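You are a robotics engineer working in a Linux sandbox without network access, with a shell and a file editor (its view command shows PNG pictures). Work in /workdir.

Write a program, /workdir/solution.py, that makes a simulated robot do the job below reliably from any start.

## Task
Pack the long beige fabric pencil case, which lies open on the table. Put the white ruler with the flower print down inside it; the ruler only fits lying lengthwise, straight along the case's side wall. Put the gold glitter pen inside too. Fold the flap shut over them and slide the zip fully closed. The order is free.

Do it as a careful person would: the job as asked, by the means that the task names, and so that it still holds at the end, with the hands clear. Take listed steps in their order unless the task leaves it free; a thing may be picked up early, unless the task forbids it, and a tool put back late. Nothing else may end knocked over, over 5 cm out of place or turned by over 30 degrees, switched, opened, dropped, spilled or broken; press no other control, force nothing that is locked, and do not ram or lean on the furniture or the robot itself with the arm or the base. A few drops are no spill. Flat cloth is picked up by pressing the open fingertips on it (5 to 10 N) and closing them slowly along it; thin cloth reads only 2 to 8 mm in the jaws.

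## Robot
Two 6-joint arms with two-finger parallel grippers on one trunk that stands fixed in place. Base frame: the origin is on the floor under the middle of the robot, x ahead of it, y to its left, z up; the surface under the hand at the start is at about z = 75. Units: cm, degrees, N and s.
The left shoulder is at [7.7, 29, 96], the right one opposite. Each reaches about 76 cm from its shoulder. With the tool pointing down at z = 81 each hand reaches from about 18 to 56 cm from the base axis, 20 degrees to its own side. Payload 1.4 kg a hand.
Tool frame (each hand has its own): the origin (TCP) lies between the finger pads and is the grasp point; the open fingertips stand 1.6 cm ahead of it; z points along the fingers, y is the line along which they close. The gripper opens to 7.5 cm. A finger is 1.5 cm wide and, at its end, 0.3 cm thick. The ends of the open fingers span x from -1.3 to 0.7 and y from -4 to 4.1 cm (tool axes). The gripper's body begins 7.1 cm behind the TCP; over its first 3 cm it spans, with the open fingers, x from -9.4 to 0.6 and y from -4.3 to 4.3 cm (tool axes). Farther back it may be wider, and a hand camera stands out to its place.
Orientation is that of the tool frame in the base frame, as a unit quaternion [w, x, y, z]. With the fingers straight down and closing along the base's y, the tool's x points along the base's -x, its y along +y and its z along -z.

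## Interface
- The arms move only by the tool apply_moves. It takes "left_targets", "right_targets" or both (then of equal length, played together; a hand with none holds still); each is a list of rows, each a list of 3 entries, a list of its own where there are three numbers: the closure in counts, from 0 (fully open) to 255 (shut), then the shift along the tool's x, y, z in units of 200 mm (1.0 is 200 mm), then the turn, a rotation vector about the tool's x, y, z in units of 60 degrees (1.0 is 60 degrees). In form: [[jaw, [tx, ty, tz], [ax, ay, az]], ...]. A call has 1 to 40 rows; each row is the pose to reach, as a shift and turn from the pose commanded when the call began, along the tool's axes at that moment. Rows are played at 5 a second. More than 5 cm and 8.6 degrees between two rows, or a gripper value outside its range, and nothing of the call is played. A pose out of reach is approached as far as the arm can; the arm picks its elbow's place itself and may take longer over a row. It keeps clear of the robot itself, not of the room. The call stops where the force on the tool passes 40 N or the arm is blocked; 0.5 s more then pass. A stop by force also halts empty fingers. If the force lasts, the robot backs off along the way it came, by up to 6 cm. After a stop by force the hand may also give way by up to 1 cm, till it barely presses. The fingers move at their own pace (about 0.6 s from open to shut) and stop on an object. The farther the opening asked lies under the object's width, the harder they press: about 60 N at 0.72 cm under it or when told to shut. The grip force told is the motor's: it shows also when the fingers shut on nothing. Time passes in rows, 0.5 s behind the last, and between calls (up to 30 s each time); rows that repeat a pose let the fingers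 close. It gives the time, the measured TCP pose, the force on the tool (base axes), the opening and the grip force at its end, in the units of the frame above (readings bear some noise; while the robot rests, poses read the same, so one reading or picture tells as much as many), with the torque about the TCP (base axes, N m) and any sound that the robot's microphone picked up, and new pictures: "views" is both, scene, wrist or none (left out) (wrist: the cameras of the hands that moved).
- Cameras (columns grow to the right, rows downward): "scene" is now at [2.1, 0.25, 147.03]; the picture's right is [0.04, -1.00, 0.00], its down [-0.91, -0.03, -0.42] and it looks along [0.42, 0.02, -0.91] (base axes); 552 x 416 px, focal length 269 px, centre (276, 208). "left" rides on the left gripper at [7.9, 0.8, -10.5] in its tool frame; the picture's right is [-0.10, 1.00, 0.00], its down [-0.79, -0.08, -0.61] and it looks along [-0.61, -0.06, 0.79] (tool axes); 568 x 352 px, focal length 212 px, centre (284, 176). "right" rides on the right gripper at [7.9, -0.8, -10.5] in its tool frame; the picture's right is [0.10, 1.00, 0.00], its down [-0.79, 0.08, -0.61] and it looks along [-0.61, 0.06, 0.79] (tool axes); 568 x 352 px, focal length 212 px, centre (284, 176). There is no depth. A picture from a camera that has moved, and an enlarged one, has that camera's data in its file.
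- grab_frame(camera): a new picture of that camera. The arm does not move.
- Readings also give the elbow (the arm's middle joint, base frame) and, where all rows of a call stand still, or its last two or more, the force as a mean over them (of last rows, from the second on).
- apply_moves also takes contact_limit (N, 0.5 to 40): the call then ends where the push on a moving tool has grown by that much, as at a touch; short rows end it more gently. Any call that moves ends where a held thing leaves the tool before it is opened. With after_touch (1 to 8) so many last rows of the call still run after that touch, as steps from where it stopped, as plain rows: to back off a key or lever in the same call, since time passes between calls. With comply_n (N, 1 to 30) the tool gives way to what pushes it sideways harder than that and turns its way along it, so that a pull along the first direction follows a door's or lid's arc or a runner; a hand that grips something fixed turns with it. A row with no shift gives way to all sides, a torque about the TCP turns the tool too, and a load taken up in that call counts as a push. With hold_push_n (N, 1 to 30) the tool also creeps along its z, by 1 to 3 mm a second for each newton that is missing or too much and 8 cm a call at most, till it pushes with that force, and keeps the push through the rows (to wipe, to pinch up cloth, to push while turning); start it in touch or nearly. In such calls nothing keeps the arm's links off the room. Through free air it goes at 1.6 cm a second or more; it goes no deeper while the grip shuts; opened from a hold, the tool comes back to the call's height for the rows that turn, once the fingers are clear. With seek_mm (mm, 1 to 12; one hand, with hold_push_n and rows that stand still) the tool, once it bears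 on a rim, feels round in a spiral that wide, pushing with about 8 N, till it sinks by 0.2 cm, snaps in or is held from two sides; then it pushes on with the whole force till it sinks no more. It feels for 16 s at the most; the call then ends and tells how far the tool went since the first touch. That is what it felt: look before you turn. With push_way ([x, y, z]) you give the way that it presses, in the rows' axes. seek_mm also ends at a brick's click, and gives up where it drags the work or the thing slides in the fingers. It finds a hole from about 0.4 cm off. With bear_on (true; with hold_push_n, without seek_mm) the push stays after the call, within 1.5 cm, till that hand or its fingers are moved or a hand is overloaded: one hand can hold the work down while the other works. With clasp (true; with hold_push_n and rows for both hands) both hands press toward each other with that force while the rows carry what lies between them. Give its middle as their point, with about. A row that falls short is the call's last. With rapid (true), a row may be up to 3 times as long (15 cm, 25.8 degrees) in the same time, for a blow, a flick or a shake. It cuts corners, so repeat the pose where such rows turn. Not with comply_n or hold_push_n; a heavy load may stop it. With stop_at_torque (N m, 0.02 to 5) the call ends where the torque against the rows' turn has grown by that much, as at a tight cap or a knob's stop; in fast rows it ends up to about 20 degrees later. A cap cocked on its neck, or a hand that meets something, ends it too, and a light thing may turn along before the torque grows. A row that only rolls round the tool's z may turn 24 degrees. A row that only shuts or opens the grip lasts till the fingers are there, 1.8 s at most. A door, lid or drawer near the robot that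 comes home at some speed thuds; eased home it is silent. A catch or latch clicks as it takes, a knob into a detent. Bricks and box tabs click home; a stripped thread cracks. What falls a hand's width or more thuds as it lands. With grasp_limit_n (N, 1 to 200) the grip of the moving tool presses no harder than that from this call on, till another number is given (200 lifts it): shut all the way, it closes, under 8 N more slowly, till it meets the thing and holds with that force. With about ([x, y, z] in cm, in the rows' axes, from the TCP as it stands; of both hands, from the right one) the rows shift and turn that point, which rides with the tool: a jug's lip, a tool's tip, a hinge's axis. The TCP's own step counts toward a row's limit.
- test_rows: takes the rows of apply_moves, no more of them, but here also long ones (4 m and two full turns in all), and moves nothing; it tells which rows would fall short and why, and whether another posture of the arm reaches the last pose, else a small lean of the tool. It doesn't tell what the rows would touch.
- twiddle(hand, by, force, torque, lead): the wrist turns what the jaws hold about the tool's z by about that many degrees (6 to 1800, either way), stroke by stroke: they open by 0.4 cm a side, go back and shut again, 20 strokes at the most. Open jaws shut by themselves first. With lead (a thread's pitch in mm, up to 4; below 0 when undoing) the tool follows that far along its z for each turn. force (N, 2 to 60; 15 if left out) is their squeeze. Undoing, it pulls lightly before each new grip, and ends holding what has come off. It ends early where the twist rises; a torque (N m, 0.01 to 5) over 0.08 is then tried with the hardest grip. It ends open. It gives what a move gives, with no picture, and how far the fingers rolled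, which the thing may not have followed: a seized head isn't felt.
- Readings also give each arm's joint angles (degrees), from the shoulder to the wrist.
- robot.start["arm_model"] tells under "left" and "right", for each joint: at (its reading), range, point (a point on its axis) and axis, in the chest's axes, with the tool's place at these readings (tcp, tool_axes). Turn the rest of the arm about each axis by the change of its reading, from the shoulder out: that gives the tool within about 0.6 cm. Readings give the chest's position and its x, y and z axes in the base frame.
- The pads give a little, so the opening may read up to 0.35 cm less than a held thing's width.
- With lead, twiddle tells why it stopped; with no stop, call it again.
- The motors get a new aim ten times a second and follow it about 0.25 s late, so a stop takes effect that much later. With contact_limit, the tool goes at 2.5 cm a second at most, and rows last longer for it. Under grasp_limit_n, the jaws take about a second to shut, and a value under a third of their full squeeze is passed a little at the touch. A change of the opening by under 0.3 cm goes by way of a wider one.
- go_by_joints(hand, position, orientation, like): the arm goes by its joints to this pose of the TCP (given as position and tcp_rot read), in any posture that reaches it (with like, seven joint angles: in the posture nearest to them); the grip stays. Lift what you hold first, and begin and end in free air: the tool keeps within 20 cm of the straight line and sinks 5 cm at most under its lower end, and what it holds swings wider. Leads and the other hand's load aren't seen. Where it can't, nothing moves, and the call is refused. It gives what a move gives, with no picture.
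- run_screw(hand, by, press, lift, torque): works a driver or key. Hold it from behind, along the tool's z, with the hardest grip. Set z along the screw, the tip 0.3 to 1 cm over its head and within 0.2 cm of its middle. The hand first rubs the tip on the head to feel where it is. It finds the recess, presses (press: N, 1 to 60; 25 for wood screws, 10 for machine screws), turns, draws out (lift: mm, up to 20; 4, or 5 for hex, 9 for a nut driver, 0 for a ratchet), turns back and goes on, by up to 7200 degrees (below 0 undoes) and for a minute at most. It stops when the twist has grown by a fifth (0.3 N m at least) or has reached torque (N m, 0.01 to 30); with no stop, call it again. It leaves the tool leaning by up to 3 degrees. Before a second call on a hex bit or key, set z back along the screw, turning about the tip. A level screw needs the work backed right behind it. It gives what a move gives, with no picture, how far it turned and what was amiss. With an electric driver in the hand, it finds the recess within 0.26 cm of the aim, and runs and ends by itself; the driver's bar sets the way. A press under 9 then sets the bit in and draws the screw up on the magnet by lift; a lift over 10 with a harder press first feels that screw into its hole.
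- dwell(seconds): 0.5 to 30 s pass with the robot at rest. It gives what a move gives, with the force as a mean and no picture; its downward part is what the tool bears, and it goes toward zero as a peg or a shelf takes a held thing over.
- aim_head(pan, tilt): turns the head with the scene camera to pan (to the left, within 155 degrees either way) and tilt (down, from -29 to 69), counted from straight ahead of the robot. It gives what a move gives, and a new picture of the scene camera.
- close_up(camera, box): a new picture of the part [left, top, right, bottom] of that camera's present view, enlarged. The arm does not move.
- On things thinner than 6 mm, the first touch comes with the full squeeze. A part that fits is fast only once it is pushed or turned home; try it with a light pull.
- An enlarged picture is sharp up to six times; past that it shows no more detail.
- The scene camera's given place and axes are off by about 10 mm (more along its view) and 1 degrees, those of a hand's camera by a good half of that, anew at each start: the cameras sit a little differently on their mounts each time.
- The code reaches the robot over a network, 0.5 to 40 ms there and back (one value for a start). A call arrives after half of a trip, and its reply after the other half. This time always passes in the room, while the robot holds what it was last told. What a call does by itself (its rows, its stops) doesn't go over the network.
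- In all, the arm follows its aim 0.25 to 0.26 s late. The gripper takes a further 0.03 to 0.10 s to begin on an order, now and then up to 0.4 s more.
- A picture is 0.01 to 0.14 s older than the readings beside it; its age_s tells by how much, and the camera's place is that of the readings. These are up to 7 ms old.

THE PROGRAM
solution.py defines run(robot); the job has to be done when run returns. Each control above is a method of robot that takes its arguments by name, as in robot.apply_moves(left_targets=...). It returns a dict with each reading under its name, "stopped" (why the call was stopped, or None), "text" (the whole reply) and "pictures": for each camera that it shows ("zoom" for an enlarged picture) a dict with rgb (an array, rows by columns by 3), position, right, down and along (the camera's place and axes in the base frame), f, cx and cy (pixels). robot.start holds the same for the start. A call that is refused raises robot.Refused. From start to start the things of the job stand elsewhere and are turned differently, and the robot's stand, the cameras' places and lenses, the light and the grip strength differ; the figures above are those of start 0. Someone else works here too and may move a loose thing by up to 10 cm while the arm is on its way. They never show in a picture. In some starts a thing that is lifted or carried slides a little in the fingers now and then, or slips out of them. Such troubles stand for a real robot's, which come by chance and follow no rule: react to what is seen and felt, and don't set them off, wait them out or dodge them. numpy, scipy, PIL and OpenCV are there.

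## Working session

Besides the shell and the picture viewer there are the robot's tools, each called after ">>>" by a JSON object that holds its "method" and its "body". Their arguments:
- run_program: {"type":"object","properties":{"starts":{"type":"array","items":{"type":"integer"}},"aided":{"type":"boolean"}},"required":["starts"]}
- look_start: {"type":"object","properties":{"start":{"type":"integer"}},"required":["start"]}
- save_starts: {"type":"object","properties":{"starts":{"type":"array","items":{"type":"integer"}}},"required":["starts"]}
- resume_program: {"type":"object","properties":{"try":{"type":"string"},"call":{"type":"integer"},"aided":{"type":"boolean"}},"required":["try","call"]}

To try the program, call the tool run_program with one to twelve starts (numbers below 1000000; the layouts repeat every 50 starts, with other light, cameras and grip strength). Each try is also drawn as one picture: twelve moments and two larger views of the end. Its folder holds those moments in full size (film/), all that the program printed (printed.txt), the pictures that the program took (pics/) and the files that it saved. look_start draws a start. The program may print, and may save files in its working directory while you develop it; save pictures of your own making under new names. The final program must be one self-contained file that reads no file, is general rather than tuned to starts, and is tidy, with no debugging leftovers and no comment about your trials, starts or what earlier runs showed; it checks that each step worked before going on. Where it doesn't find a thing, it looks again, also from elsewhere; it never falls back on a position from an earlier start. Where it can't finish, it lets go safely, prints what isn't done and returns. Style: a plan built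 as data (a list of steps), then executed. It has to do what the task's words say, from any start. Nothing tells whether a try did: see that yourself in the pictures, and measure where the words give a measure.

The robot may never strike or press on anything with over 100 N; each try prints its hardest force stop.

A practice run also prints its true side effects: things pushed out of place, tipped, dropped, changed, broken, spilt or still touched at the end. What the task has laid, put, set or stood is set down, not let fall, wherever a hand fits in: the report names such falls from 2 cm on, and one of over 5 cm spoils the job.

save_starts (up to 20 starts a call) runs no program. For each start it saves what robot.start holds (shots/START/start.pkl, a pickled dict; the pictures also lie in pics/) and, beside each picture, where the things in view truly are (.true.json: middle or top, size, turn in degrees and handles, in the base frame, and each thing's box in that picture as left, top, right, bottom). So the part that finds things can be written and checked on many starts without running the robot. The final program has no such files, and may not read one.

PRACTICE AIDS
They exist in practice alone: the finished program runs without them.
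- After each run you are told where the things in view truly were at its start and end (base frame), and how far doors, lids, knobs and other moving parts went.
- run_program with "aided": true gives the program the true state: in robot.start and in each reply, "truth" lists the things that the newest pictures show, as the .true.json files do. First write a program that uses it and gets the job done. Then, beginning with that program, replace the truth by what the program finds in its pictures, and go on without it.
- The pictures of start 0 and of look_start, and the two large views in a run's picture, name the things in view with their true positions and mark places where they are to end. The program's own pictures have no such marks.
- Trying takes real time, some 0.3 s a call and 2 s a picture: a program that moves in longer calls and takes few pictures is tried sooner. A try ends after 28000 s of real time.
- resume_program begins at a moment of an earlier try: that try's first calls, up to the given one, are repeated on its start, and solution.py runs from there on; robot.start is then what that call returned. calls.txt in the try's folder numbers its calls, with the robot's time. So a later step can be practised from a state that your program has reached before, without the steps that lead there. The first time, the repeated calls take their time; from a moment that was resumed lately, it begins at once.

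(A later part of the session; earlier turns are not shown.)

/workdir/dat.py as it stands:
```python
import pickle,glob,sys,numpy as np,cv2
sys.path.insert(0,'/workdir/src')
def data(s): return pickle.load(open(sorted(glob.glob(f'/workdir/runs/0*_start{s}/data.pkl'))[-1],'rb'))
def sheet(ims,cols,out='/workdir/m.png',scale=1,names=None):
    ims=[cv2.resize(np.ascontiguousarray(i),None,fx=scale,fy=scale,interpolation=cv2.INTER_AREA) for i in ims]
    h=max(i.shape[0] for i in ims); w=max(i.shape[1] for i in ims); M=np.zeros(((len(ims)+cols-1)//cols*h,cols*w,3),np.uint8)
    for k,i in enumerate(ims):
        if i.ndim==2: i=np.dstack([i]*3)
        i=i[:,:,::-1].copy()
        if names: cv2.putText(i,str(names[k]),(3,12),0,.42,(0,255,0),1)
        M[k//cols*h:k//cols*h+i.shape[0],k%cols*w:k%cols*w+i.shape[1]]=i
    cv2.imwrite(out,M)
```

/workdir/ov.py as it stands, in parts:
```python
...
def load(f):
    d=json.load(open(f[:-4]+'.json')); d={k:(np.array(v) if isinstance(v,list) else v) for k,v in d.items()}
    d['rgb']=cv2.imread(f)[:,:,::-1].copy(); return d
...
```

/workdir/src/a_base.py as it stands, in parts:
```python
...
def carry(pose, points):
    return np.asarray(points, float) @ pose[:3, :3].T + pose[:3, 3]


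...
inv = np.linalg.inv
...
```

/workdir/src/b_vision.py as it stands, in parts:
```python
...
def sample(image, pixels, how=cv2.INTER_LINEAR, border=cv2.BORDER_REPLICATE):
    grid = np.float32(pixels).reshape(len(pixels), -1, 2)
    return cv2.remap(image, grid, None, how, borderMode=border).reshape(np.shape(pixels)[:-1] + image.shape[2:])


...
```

View /workdir/m.png

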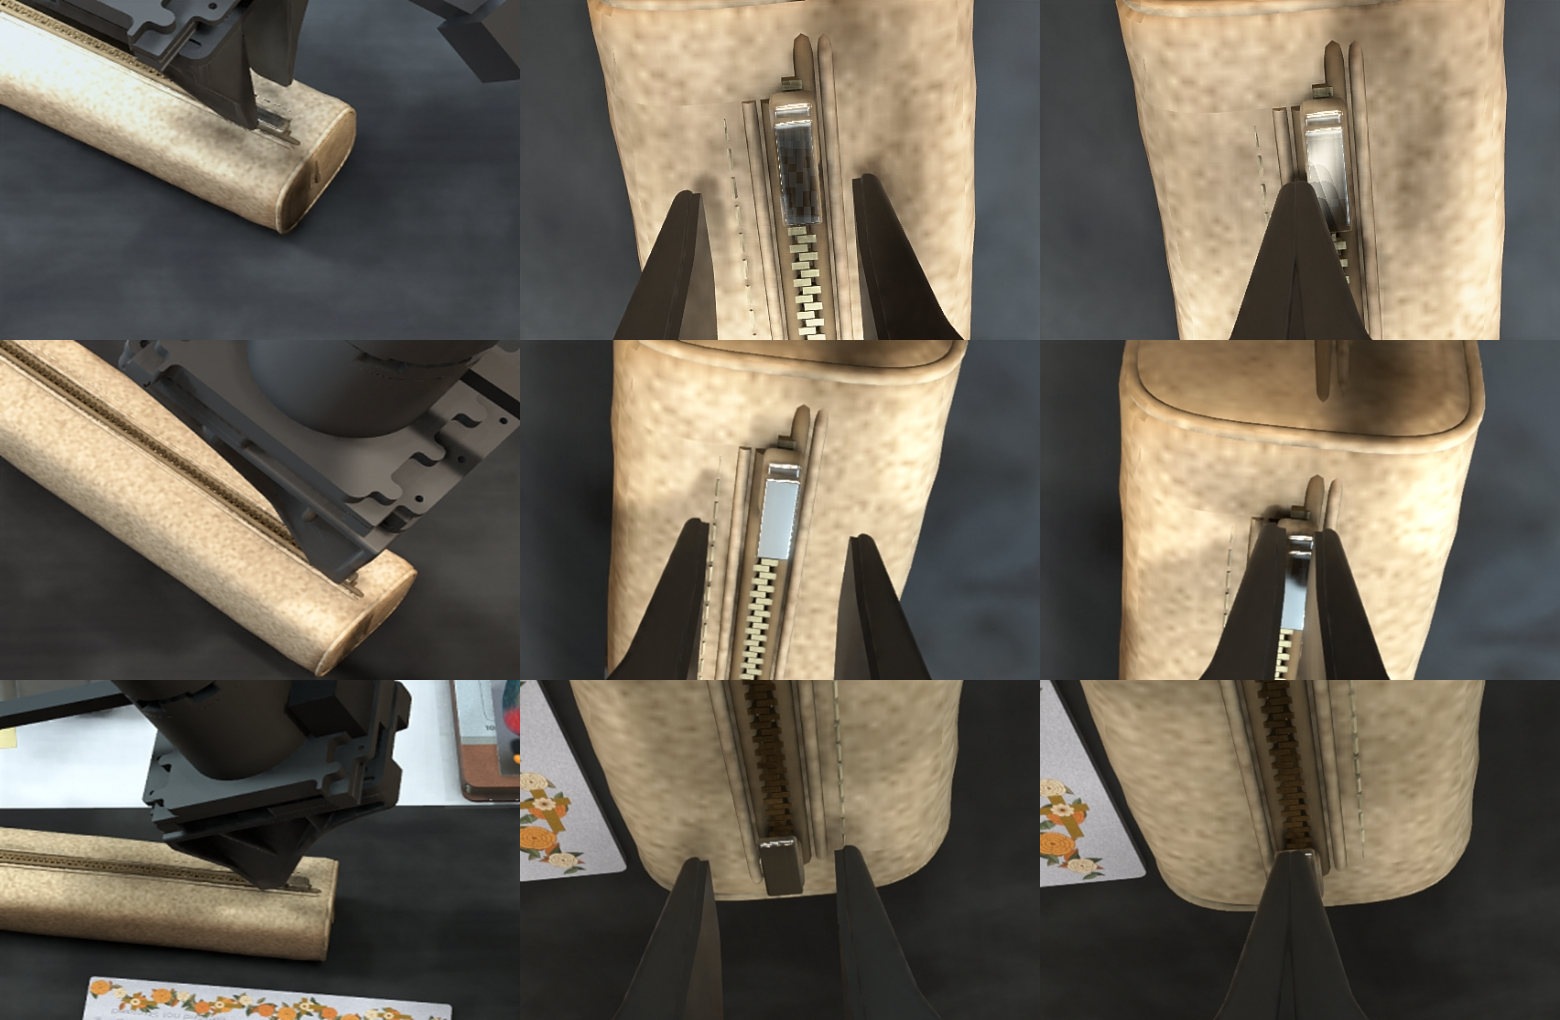

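```bash
cd /workdir; for d in runs/020_start103 runs/020_start106 runs/020_start111 runs/021_*; do echo == $d; grep -vE '^survey|^calib|^mount|sight|touch' $d/log.txt | cut -c1-135 | sed 's/miss \[[^]]*\]//'; done
```

```text
== runs/020_start103
ruler plan 40 left (180, 0) -18 180 15
  [85s] gripped l gap 3.03  | ruler in case [-14.6 -11.4   0.1] z[0.  0.2] yaw 80 tilt 0 err(tool) [-1.17 -0.28
  [88s] lifted l gap 3.03  | ruler in case [-14.6 -11.5   9.6] z[9.5 9.7] yaw 80 tilt 0 err(tool) [-1.08 -0.31 
meeting 20 [42.  0. 89.] [-45.   0.   0.]
   >> stopped in row 4 (left hand): the held thing left the tool; the commanded pose is now the measured one []
TROUBLE pack_ruler the left arm stopped short: stopped in row 4 (left hand): the held thing left the tool; the commanded pose is now th
  [90s] trouble l gap 1.82  | ruler in case [-11.  -12.    0.1] z[0.  0.2] yaw 83 tilt 0 err(tool) [-0.44  2.42 10.57] |
== runs/020_start106
ruler plan 40 left (180, 0) -18 180 15
  [88s] gripped l gap 3.03  | ruler in case [-10.61 -11.67   0.1 ] z[0.  0.2] yaw 15 tilt 0 err(tool) [ 0.33 -0
  [91s] lifted l gap 3.03  | ruler in case [-10.74 -11.28  10.1 ] z[10.  10.2] yaw 15 tilt 1 err(tool) [ 0.31 -
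meeting 20 [42.  0. 89.] [-45.   0.   0.]
   >> stopped in row 16 (left hand): the held thing left the tool; the commanded pose is now the measured one []
TROUBLE pack_ruler the left arm stopped short: stopped in row 16 (left hand): the held thing left the tool; the commanded pose is now t
  [96s] trouble l gap 1.67  | ruler in case [-3.9   4.14  3.2 ] z[0.  6.4] yaw -78 tilt 22 err(tool) [-1.15  6.79  8.84]
== runs/020_start111
ruler plan 36 left (0, 0) -18 180 15
  [82s] gripped l gap 3.00  | ruler in case [  6.22 -17.04   0.1 ] z[0.  0.2] yaw 40 tilt 0 err(tool) [ 0.21 -0
   >> stopped in row 5 (left hand): the held thing left the tool; the commanded pose is now the measured one []
TROUBLE pack_ruler the left arm stopped short: stopped in row 5 (left hand): the held thing left the tool; the commanded pose is now th
  [84s] trouble l gap 1.85  | ruler in case [  6.32 -17.03   0.1 ] z[0.  0.2] yaw 40 tilt 0 err(tool) [ 0.38 -0.05  7.39
== runs/021_start103
PICK pen right (0, 0)
TROUBLE the pen is not where it was
  [81s] trouble r gap 7.49  | case [ 0.24  0.85 -0.  ] -1 t0 flap 110.0 zip 16.0
PICK ruler left (180, 0)
  [100s] gripped l gap 2.99  | ruler in case [-14.3 -11.5   0.1] z[0.  0.2] yaw 80 tilt 0 err(tool) [-1.05 -0.3
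  [103s] lifted l gap 2.99  | ruler in case [-14.5 -11.8   9.5] z[9.3 9.7] yaw 80 tilt 1 err(tool) [-0.92 -0.24
  [104s] a l gap 2.99  | ruler in case [-21.3 -11.5  10.3] z[ 9.3 11.2] yaw 80 tilt 30 err(tool) [-1.05  0.13 -
  [106s] b l gap 2.99  | ruler in case [-14.4 -11.7   9.9] z[ 9.7 10. ] yaw 80 tilt 0 err(tool) [-0.82 -0.34 -0
  [108s] a l gap 2.99  | ruler in case [-21.2 -11.3  10.6] z[ 9.5 11.7] yaw 81 tilt 30 err(tool) [-1.11  0.08 -0.5
  [109s] b l gap 2.99  | ruler in case [-14.4 -12.    9.8] z[9.6 9.9] yaw 80 tilt 1 err(tool) [-0.77 -0.38 -0.5
PICK ruler left (0, 0)
  [136s] gripped l gap 3.03  | ruler in case [-14.2 -11.7   0.1] z[0.  0.2] yaw 79 tilt 0 err(tool) [-1.02 -0.2
  [139s] lifted l gap 3.03  | ruler in case [-14.5 -12.1   9.6] z[9.4 9.7] yaw 79 tilt 0 err(tool) [-0.87 -0.19
   >> stopped in row 4 (left hand): the held thing left the tool; the commanded pose is now the measured one []
TROUBLE the left arm stopped short: stopped in row 4 (left hand): the held thing left the tool; the commanded pose is now the measured 
  [140s] trouble l gap 1.88  | ruler in case [-16.9 -10.9   0.1] z[0.  0.2] yaw 77 tilt 0 err(tool) [-1.63 -2.11  9.17] 
PICK ruler left (180, 0)
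  [162s] gripped l gap 3.03  | ruler in case [-16.9 -10.9   0.1] z[0.  0.2] yaw 77 tilt 0 err(tool) [-1.1  -0.1
  [165s] lifted l gap 3.03  | ruler in case [-17.1 -11.3  10. ] z[ 9.9 10.2] yaw 77 tilt 1 err(tool) [-0.86 -0.
  [167s] a l gap 3.03  | ruler in case [-23.5 -10.9  10.5] z[ 9.5 11.5] yaw 78 tilt 30 err(tool) [-1.08  0.1  -
  [168s] b l gap 3.03  | ruler in case [-17.  -11.5  10. ] z[ 9.8 10.1] yaw 77 tilt 1 err(tool) [-0.78 -0.37 -0
  [170s] a l gap 3.03  | ruler in case [-23.5 -11.1  10.4] z[ 9.4 11.3] yaw 77 tilt 30 err(tool) [-1.06  0.03 -
  [172s] b l gap 3.03  | ruler in case [-16.9 -11.1  10. ] z[ 9.8 10.1] yaw 77 tilt 0 err(tool) [-0.82 -0.36 -0
   >> stopped in row 1 (left hand): the held thing left the tool; the commanded pose is now the measured one []
TROUBLE the left arm stopped short: stopped in row 1 (left hand): the held thing left the tool; the commanded pose is now the measured 
  [173s] trouble l gap 1.82  | ruler in case [-16.9 -11.3   0.1] z[0.  0.2] yaw 76 tilt 0 err(tool) [-0.68 -0.36  7.42] 
PICK pen right (0, 0)
  [192s] gripped r gap 0.99  | pen in case [  8.  -12.6   0.6] z[0.  1.2] yaw -24 tilt 0 err(tool) [-0.64 -0.54
  [196s] lifted r gap 0.99  | pen in case [  8.  -12.2  10.2] z[ 9.6 10.9] yaw -24 tilt 1 err(tool) [-0.71 -0.5
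  [197s] a r gap 0.99  | pen in case [ 14.3 -12.   10.9] z[10.  11.7] yaw -24 tilt 31 err(tool) [-0.41 -0.52 -0
  [199s] b r gap 0.98  | pen in case [  8.  -12.   10.5] z[ 9.8 11.2] yaw -23 tilt 2 err(tool) [-0.7  -0.57 -0.
  [201s] a r gap 0.98  | pen in case [ 14.2 -11.7  10.8] z[ 9.9 11.6] yaw -24 tilt 31 err(tool) [-0.49 -0.51 -0.07
  [203s] b r gap 0.98  | pen in case [  8.  -12.   10.4] z[ 9.6 11.3] yaw -23 tilt 2 err(tool) [-0.7  -0.52  0.
== runs/021_start106
PICK pen right (0, 0)
  [93s] gripped r gap 0.98  | pen in case [22.36  8.58  0.6 ] z[0.  1.3] yaw -56 tilt 0 err(tool) [ 0.69  0.26 
  [96s] lifted r gap 0.98  | pen in case [22.67  8.4  10.8 ] z[10.1 11.4] yaw -56 tilt 0 err(tool) [ 0.77  0.36
  [98s] a r gap 0.98  | pen in case [29.03  9.25 11.2 ] z[10.4 12. ] yaw -56 tilt 30 err(tool) [ 0.76  0.02 -0.
  [99s] b r gap 0.98  | pen in case [22.66  8.6  10.7 ] z[ 9.3 12.1] yaw -55 tilt 6 err(tool) [ 0.71  0.41 -0.1
  [101s] a r gap 0.98  | pen in case [29.02  9.35 10.7 ] z[ 9.2 12.2] yaw -59 tilt 31 err(tool) [ 0.77  0.11 -0
  [102s] b r gap 0.98  | pen in case [22.56  8.59 10.5 ] z[ 9.1 11.9] yaw -55 tilt 6 err(tool) [ 0.75  0.48 -0.
PICK ruler left (180, 0)
  [130s] gripped l gap 3.01  | ruler in case [-10.61 -11.67   0.1 ] z[0.  0.2] yaw 16 tilt 0 err(tool) [ 0.19 -
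  [133s] lifted l gap 3.01  | ruler in case [-10.54 -11.26  10.  ] z[ 9.9 10.1] yaw 15 tilt 0 err(tool) [ 0.02 
  [134s] a l gap 3.01  | ruler in case [-16.67 -11.09  10.5 ] z[ 9.6 11.5] yaw 16 tilt 30 err(tool) [ 0.18 -0.2
  [136s] b l gap 3.01  | ruler in case [-10.54 -11.26  10.1 ] z[ 9.9 10.2] yaw 15 tilt 1 err(tool) [-0.01 -0.29
  [137s] a l gap 3.01  | ruler in case [-16.67 -11.09  10.5 ] z[ 9.5 11.4] yaw 15 tilt 30 err(tool) [ 0.18 -0.1
  [139s] b l gap 3.01  | ruler in case [-10.54 -11.26  10.1 ] z[ 9.9 10.2] yaw 15 tilt 1 err(tool) [ 0.05 -0.3 
PICK ruler left (0, 0)
  [164s] gripped l gap 3.03  | ruler in case [-10.51 -11.66   0.1 ] z[0.  0.2] yaw 15 tilt 0 err(tool) [ 0.18 -
  [167s] lifted l gap 3.03  | ruler in case [-10.54 -11.26  10.1 ] z[ 9.9 10.2] yaw 14 tilt 1 err(tool) [ 0.23 
   >> stopped in row 5 (left hand): the held thing left the tool; the commanded pose is now the measured one []
TROUBLE the left arm stopped short: stopped in row 5 (left hand): the held thing left the tool; the commanded pose is now the measured 
  [169s] trouble l gap 1.82  | ruler in case [-15.6  -10.61   0.1 ] z[0.  0.2] yaw 14 tilt 0 err(tool) [-0.03 -4.06  9.1
PICK ruler left (180, 0)
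  [189s] gripped l gap 3.01  | ruler in case [-15.36 -11.1    0.1 ] z[0.  0.2] yaw 14 tilt 0 err(tool) [ 0.05 -
  [192s] lifted l gap 3.00  | ruler in case [-15.29 -10.69  10.  ] z[ 9.9 10.1] yaw 14 tilt 1 err(tool) [-0.02 
  [194s] a l gap 3.00  | ruler in case [-21.52 -10.53  10.5 ] z[ 9.5 11.4] yaw 14 tilt 31 err(tool) [ 0.15 -0.2
  [196s] b l gap 3.00  | ruler in case [-15.39 -10.7   10.1 ] z[ 9.9 10.2] yaw 14 tilt 1 err(tool) [-0.06 -0.37
  [197s] a l gap 3.00  | ruler in case [-21.33 -10.41  10.5 ] z[ 9.5 11.4] yaw 14 tilt 31 err(tool) [ 0.09 -0.3
  [199s] b l gap 3.00  | ruler in case [-15.39 -10.7   10.  ] z[ 9.9 10.1] yaw 14 tilt 1 err(tool) [-0.04 -0.37
PICK pen right (0, 0)
  [223s] gripped r gap 1.01  | pen in case [22.33  8.98  0.6 ] z[0.  1.3] yaw -56 tilt 0 err(tool) [ 0.52  0.3 
   >> stopped in row 5 (right hand): the held thing left the tool; the commanded pose is now the measured one []
TROUBLE the right arm stopped short: stopped in row 5 (right hand): the held thing left the tool; the commanded pose is now the measure
  [226s] trouble r gap 0.00  | pen in case [22.9   7.92  0.6 ] z[0.  1.3] yaw -57 tilt 0 err(tool) [1.46 0.5  9.72] | ca
== runs/021_start111
PICK pen right (0, 0)
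  [82s] gripped r gap 0.99  | pen in case [ 9.8  15.81  0.6 ] z[0.  1.2] yaw 34 tilt 0 err(tool) [ 1.52  0.11 -0.3
  [84s] lifted r gap 0.99  | pen in case [ 9.89 15.92 10.7 ] z[10.1 11.3] yaw 34 tilt 0 err(tool) [ 1.51  0.13 
  [86s] a r gap 0.99  | pen in case [ 9.11 22.37 10.9 ] z[10.1 11.7] yaw 34 tilt 30 err(tool) [ 1.73 -0.04 -0.3
  [88s] b r gap 0.99  | pen in case [ 9.89 15.92 10.8 ] z[10.1 11.4] yaw 34 tilt 1 err(tool) [ 1.48  0.17 -0.34
  [89s] a r gap 0.99  | pen in case [ 9.02 22.27 10.9 ] z[10.1 11.8] yaw 34 tilt 30 err(tool) [ 1.69  0.02 -0.31] 
  [91s] b r gap 0.99  | pen in case [ 9.79 15.91 10.8 ] z[10.2 11.4] yaw 34 tilt 0 err(tool) [ 1.52  0.14 -0.34
PICK ruler left (0, 0)
  [115s] gripped l gap 3.01  | ruler in case [  6.21 -16.94   0.1 ] z[0.  0.2] yaw 40 tilt 0 err(tool) [ 0.2  -
  [118s] lifted l gap 3.01  | ruler in case [  6.4  -16.92   9.7 ] z[9.6 9.9] yaw 41 tilt 0 err(tool) [ 0.36 -0
   >> None ['left hand out of reach, approached as far as the arm can: row 3 (row 3: joint 4 at its end (1 is at the shoulder); short b
TROUBLE the left arm stopped short: out of reach
  [119s] trouble l gap 3.01  | ruler in case [  6.98 -18.57   9.7 ] z[ 9.3 10. ] yaw 42 tilt 7 err(tool) [ 0.48 -0.3  -0
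   >> None ['left hand out of reach, approached as far as the arm can: row 1 (row 1: joint 4 at its end (1 is at the shoulder); short b
```

```bash
cd /workdir; cat > t7.py <<'E'
from dat import *
from b_vision import *
ims=[];names=[]
for s in (101,102,104,105,108,109,110,112):
    L=pickle.load(open(f'runs/020_start{s}/log.pkl','rb')); C=[e for e in L if e['kind']=='sight' and e['name']=='case']
    plan=[l for l in open(f'runs/020_start{s}/log.txt') if l.startswith('ruler plan')][0].split(')')[1]
    for k in (1,3,4):
        if k>=len(C): ims.append(np.zeros((10,10,3),np.uint8)); names.append(''); continue
        e=C[k]; g=np.mgrid[-5:5:0.05,-12:12:0.05]; P=np.dstack([g[1],-g[0],np.full(g[0].shape,3.5)])
        c=carry(inv(e['cam'])@e['pose'],P); u=c[...,:2]/c[...,2:]*e['f']+[283.5,175.5]
        ims.append(sample(e['rgb'],u,border=cv2.BORDER_CONSTANT)); names.append(f'{s} {k} {plan.strip()}')
sheet(ims,3,names=names,scale=.9)
E
python t7.py
```

```text
(no output)
```

View /workdir/m.png

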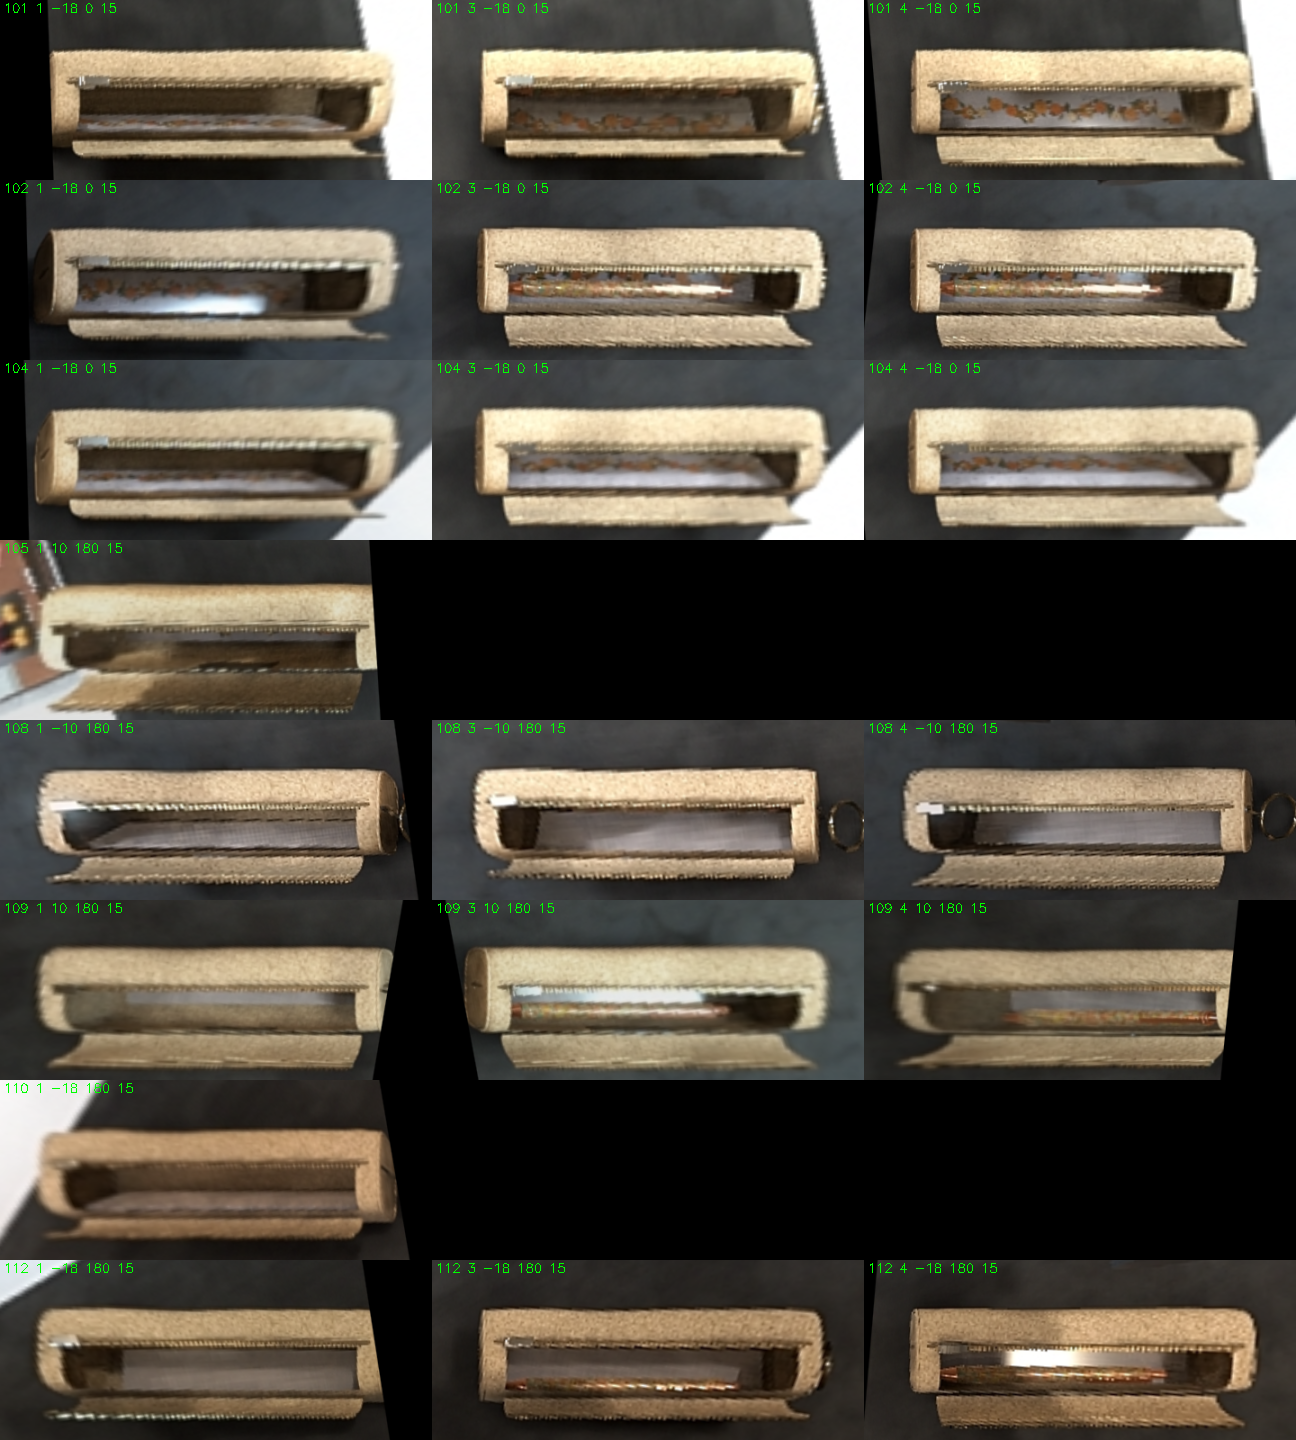

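```bash
cd /workdir; f=$(ls runs/023_start104/pics/*zoom.json | tail -1); cat $f; echo; cat $(ls runs/023_start104/pics/*right.json | tail -1); echo; cat laytab.py | head -20; cat t6.py | head -40; grep -h "ruler plan" runs/020_*/log.txt
```

```text
{"position": [30.97, -24.8, 90.8], "right": [-0.8035, 0.5952, 0.01], "down": [0.4423, 0.5855, 0.6794], "along": [0.3985, 0.5504, -0.7336], "f": 1243.3, "cx": 266.4, "cy": 322.7, "age_s": 0.046}
{"position": [31.17, -24.82, 91.64], "right": [-0.8057, 0.5922, 0.0041], "down": [0.432, 0.5832, 0.688], "along": [0.405, 0.5561, -0.7258], "f": 211.9, "cx": 284.0, "cy": 176.0, "age_s": 0.039}
LAY=[[[36.7, 27.3, 76.0], [33.3, 1.5, -76.0], [46.1, -27.7, 6.0]], [[39.2, 15.5, -1.0], [43.9, -3.5, -10.0], [39.3, -12.3, 175.0]], [[38.1, 26.3, -88.0], [42.9, 8.8, 60.0], [32.8, -13.0, 117.0]], [[43.5, 9.4, -10.0], [55.0, -5.0, -90.0], [47.1, -6.2, 67.0]], [[29.7, 19.5, 169.0], [41.5, -11.4, 45.0], [35.9, -28.4, 124.0]], [[32.7, 14.5, 235.0], [46.3, -1.4, 157.0], [31.0, -15.2, 76.0]], [[28.5, 6.6, -79.0], [38.9, -4.9, -94.0], [46.1, -28.1, -150.0]], [[46.8, 15.3, 28.0], [38.5, -12.4, -150.0], [43.4, -26.0, -173.0]], [[47.4, 17.9, -8.0], [33.4, -10.2, -98.0], [32.3, -27.9, -99.0]], [[43.4, -2.9, 83.0], [50.1, 3.3, 83.0], [37.2, -30.9, 96.0]], [[32.7, 22.0, 150.0], [39.4, -9.3, -148.0], [29.6, -26.3, -29.0]], [[46.4, 5.0, 34.0], [50.7, -12.4, 174.0], [39.3, -27.2, -152.0]], [[40.7, 25.4, 211.0], [39.6, 2.6, -122.0], [26.3, -6.5, 88.0]], [[43.3, 26.9, 43.0], [38.6, -5.4, -23.0], [39.1, -22.0, -57.0]], [[33.4, 8.2, 57.0], [46.5, 8.3, -120.0], [49.3, -8.3, -34.0]], [[41.2, 23.9, 266.0], [45.7, 3.6, 91.0], [44.5, -18.4, 27.0]], [[28.5, 24.1, 32.0], [36.2, 6.5, -32.0], [42.1, -9.3, -173.0]], [[32.8, 8.1, 119.0], [48.3, -9.2, 109.0], [40.6, -27.8, 87.0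]], [[37.6, 21.3, 11.0], [51.9, -10.2, -86.0], [43.3, -9.3, 91.0]], [[35.9, 26.8, -81.0], [40.1, 5.1, 3.0], [36.1, -23.0, -19.0]], [[48.3, 28.2, 195.0], [47.6, 15.6, 125.0], [42.3, -17.8, -12.0]], [[35.8, 31.1, 96.0], [44.0, 5.8, -52.0], [33.9, -0.4, -96.0]], [[39.8, 26.1, -47.0], [40.5, -1.8, 33.0], [47.4, -16.4, -38.0]], [[39.8, 26.4, -4.0], [46.5, 2.5, -166.0], [52.7, -18.0, -105.0]], [[48.0, 17.8, -83.0], [48.0, -5.2, -159.0], [42.1, -28.3, 102.0]], [[39.8, 22.2, 154.0], [37.6, 3.3, -25.0], [42.2, -13.5, 74.0]], [[37.0, 25.2, 192.0], [51.8, 12.0, -99.0], [32.7, -5.1, -76.0]], [[39.9, 33.2, -2.0], [52.5, -5.5, 89.0], [39.0, 0.8, -162.0]], [[47.6, 26.9, 196.0], [38.1, 3.2, 172.0], [31.6, -14.2, -121.0]], [[44.0, 31.3, 35.0], [41.9, 11.4, 85.0], [51.5, -7.4, 172.0]], [[53.0, 30.7, 81.0], [54.4, 12.3, -147.0], [45.8, -6.6, 118.0]], [[40.4, 16.4, 261.0], [48.1, 1.1, -13.0], [39.5, -24.4, 71.0]], [[42.5, 20.0, 86.0], [51.3, 2.4, 81.0], [32.7, -14.7, -149.0]], [[47.6, 26.7, 109.0], [48.1, -5.5, 161.0], [55.4, -26.2, -73.0]], [[35.4, 25.2, 195.0], [34.4, 4.5, -151.0], [40.7, -17.4, -147.0]], [[37.8, 23.9, 242.0], [42.0, -7.0, -160.0], [45.4, -20.9, 178.0]], [[41.9, 24.0, 60.0], [51.7, 3.9, 177.0], [44.9, -9.1, 109.0]], [[58.1, 26.3, 115.0], [40.5, 0.5, -142.0], [45.2, -22.2, -5.0]], [[31.6, 18.9, 195.0], [47.0, 11.9, 89.0], [33.8, -8.7, 94.0]], [[36.7, 18.8, 139.0], [43.0, -0.6, 169.0], [45.0, -13.3, -107.0]], [[38.9, 12.5, -79.0], [45.0, -9.4, 127.0], [47.0, -32.9, -144.0]], [[37.5, 15.3, 56.0], [55.0, 5.0, -90.0], [45.6, -11.4, 25.0]], [[44.4, 11.4, 51.0], [34.8, -6.0, 161.0], [43.1, -20.4, 158.0]], [[32.5, 8.4, 127.0], [46.7, 6.3, -81.0], [39.5, -23.6, -59.0]], [[32.6, 23.4, 252.0], [46.1, 8.4, -139.0], [44.7, -11.4, -58.0]], [[41.2, 8.8, 48.0], [39.1, -11.9, 115.0], [39.2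, -34.8, -108.0]], [[37.1, 18.6, 214.0], [43.7, 7.4, -175.0], [33.5, -10.8, 99.0]], [[54.6, 22.5, 248.0], [43.7, -3.1, 47.0], [54.3, -26.7, 74.0]], [[50.4, 24.5, 233.0], [39.5, 4.4, -86.0], [46.5, -29.6, -45.0]], [[44.7, 23.2, -84.0], [35.7, 2.3, -91.0], [34.2, -14.6, 116.0]]]
from ev import *
import time
sh=SHAPES['open case']
for spread in ([2,2,1,3,3,4],[2,2,.7,2,2,4],[2,2,1.5,5,5,5]):
    R=[];fl=[]
    for s,side,tag,v,tool in cached('case'):
        T0=true(s,'case'); q,T=search(v,sh,T0,spread,4)
        R.append((s,side,tag,tool,T0@inv(T),q))
        if spread[2]==1: fl.append(search(v,sh,T0@turn(z=180),spread,4)[0])
    res=jointfit(R)
    print('q',np.percentile([r[5] for r in R],[0,5,10,50]),'median',np.median(abs(res),0),'p90',np.percentile(abs(res),90,axis=0),'max',abs(res).max(0))
    if fl: print('flipped',np.percentile(fl,[10,50,90,100]), [round(np.mean([r[5]-f for r,f in zip(R,fl) if r[0]==s]),2) for s in STARTS])
for k in ('ruler','pen'):
    print(k,[round(search(v,SHAPES[k],true(s,k),[2,2,.8,2,2,4],4)[0],2) for s,side,tag,v,tool in cached(k)])
ruler plan 40 left (0, 0) -18 0 15
ruler plan 40 left (0, 0) -18 0 15
ruler plan 40 left (180, 0) -18 180 15
ruler plan 40 left (180, 0) -18 0 15
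ruler plan 32 left (0, 0) 10 180 15
ruler plan 40 left (180, 0) -18 180 15
ruler plan 37 left (180, 0) -10 180 15
ruler plan 27 right (0, 10) 10 180 15
ruler plan 40 left (180, 0) -18 180 15
ruler plan 36 left (0, 0) -18 180 15
ruler plan 40 left (0, 0) -18 180 15
```

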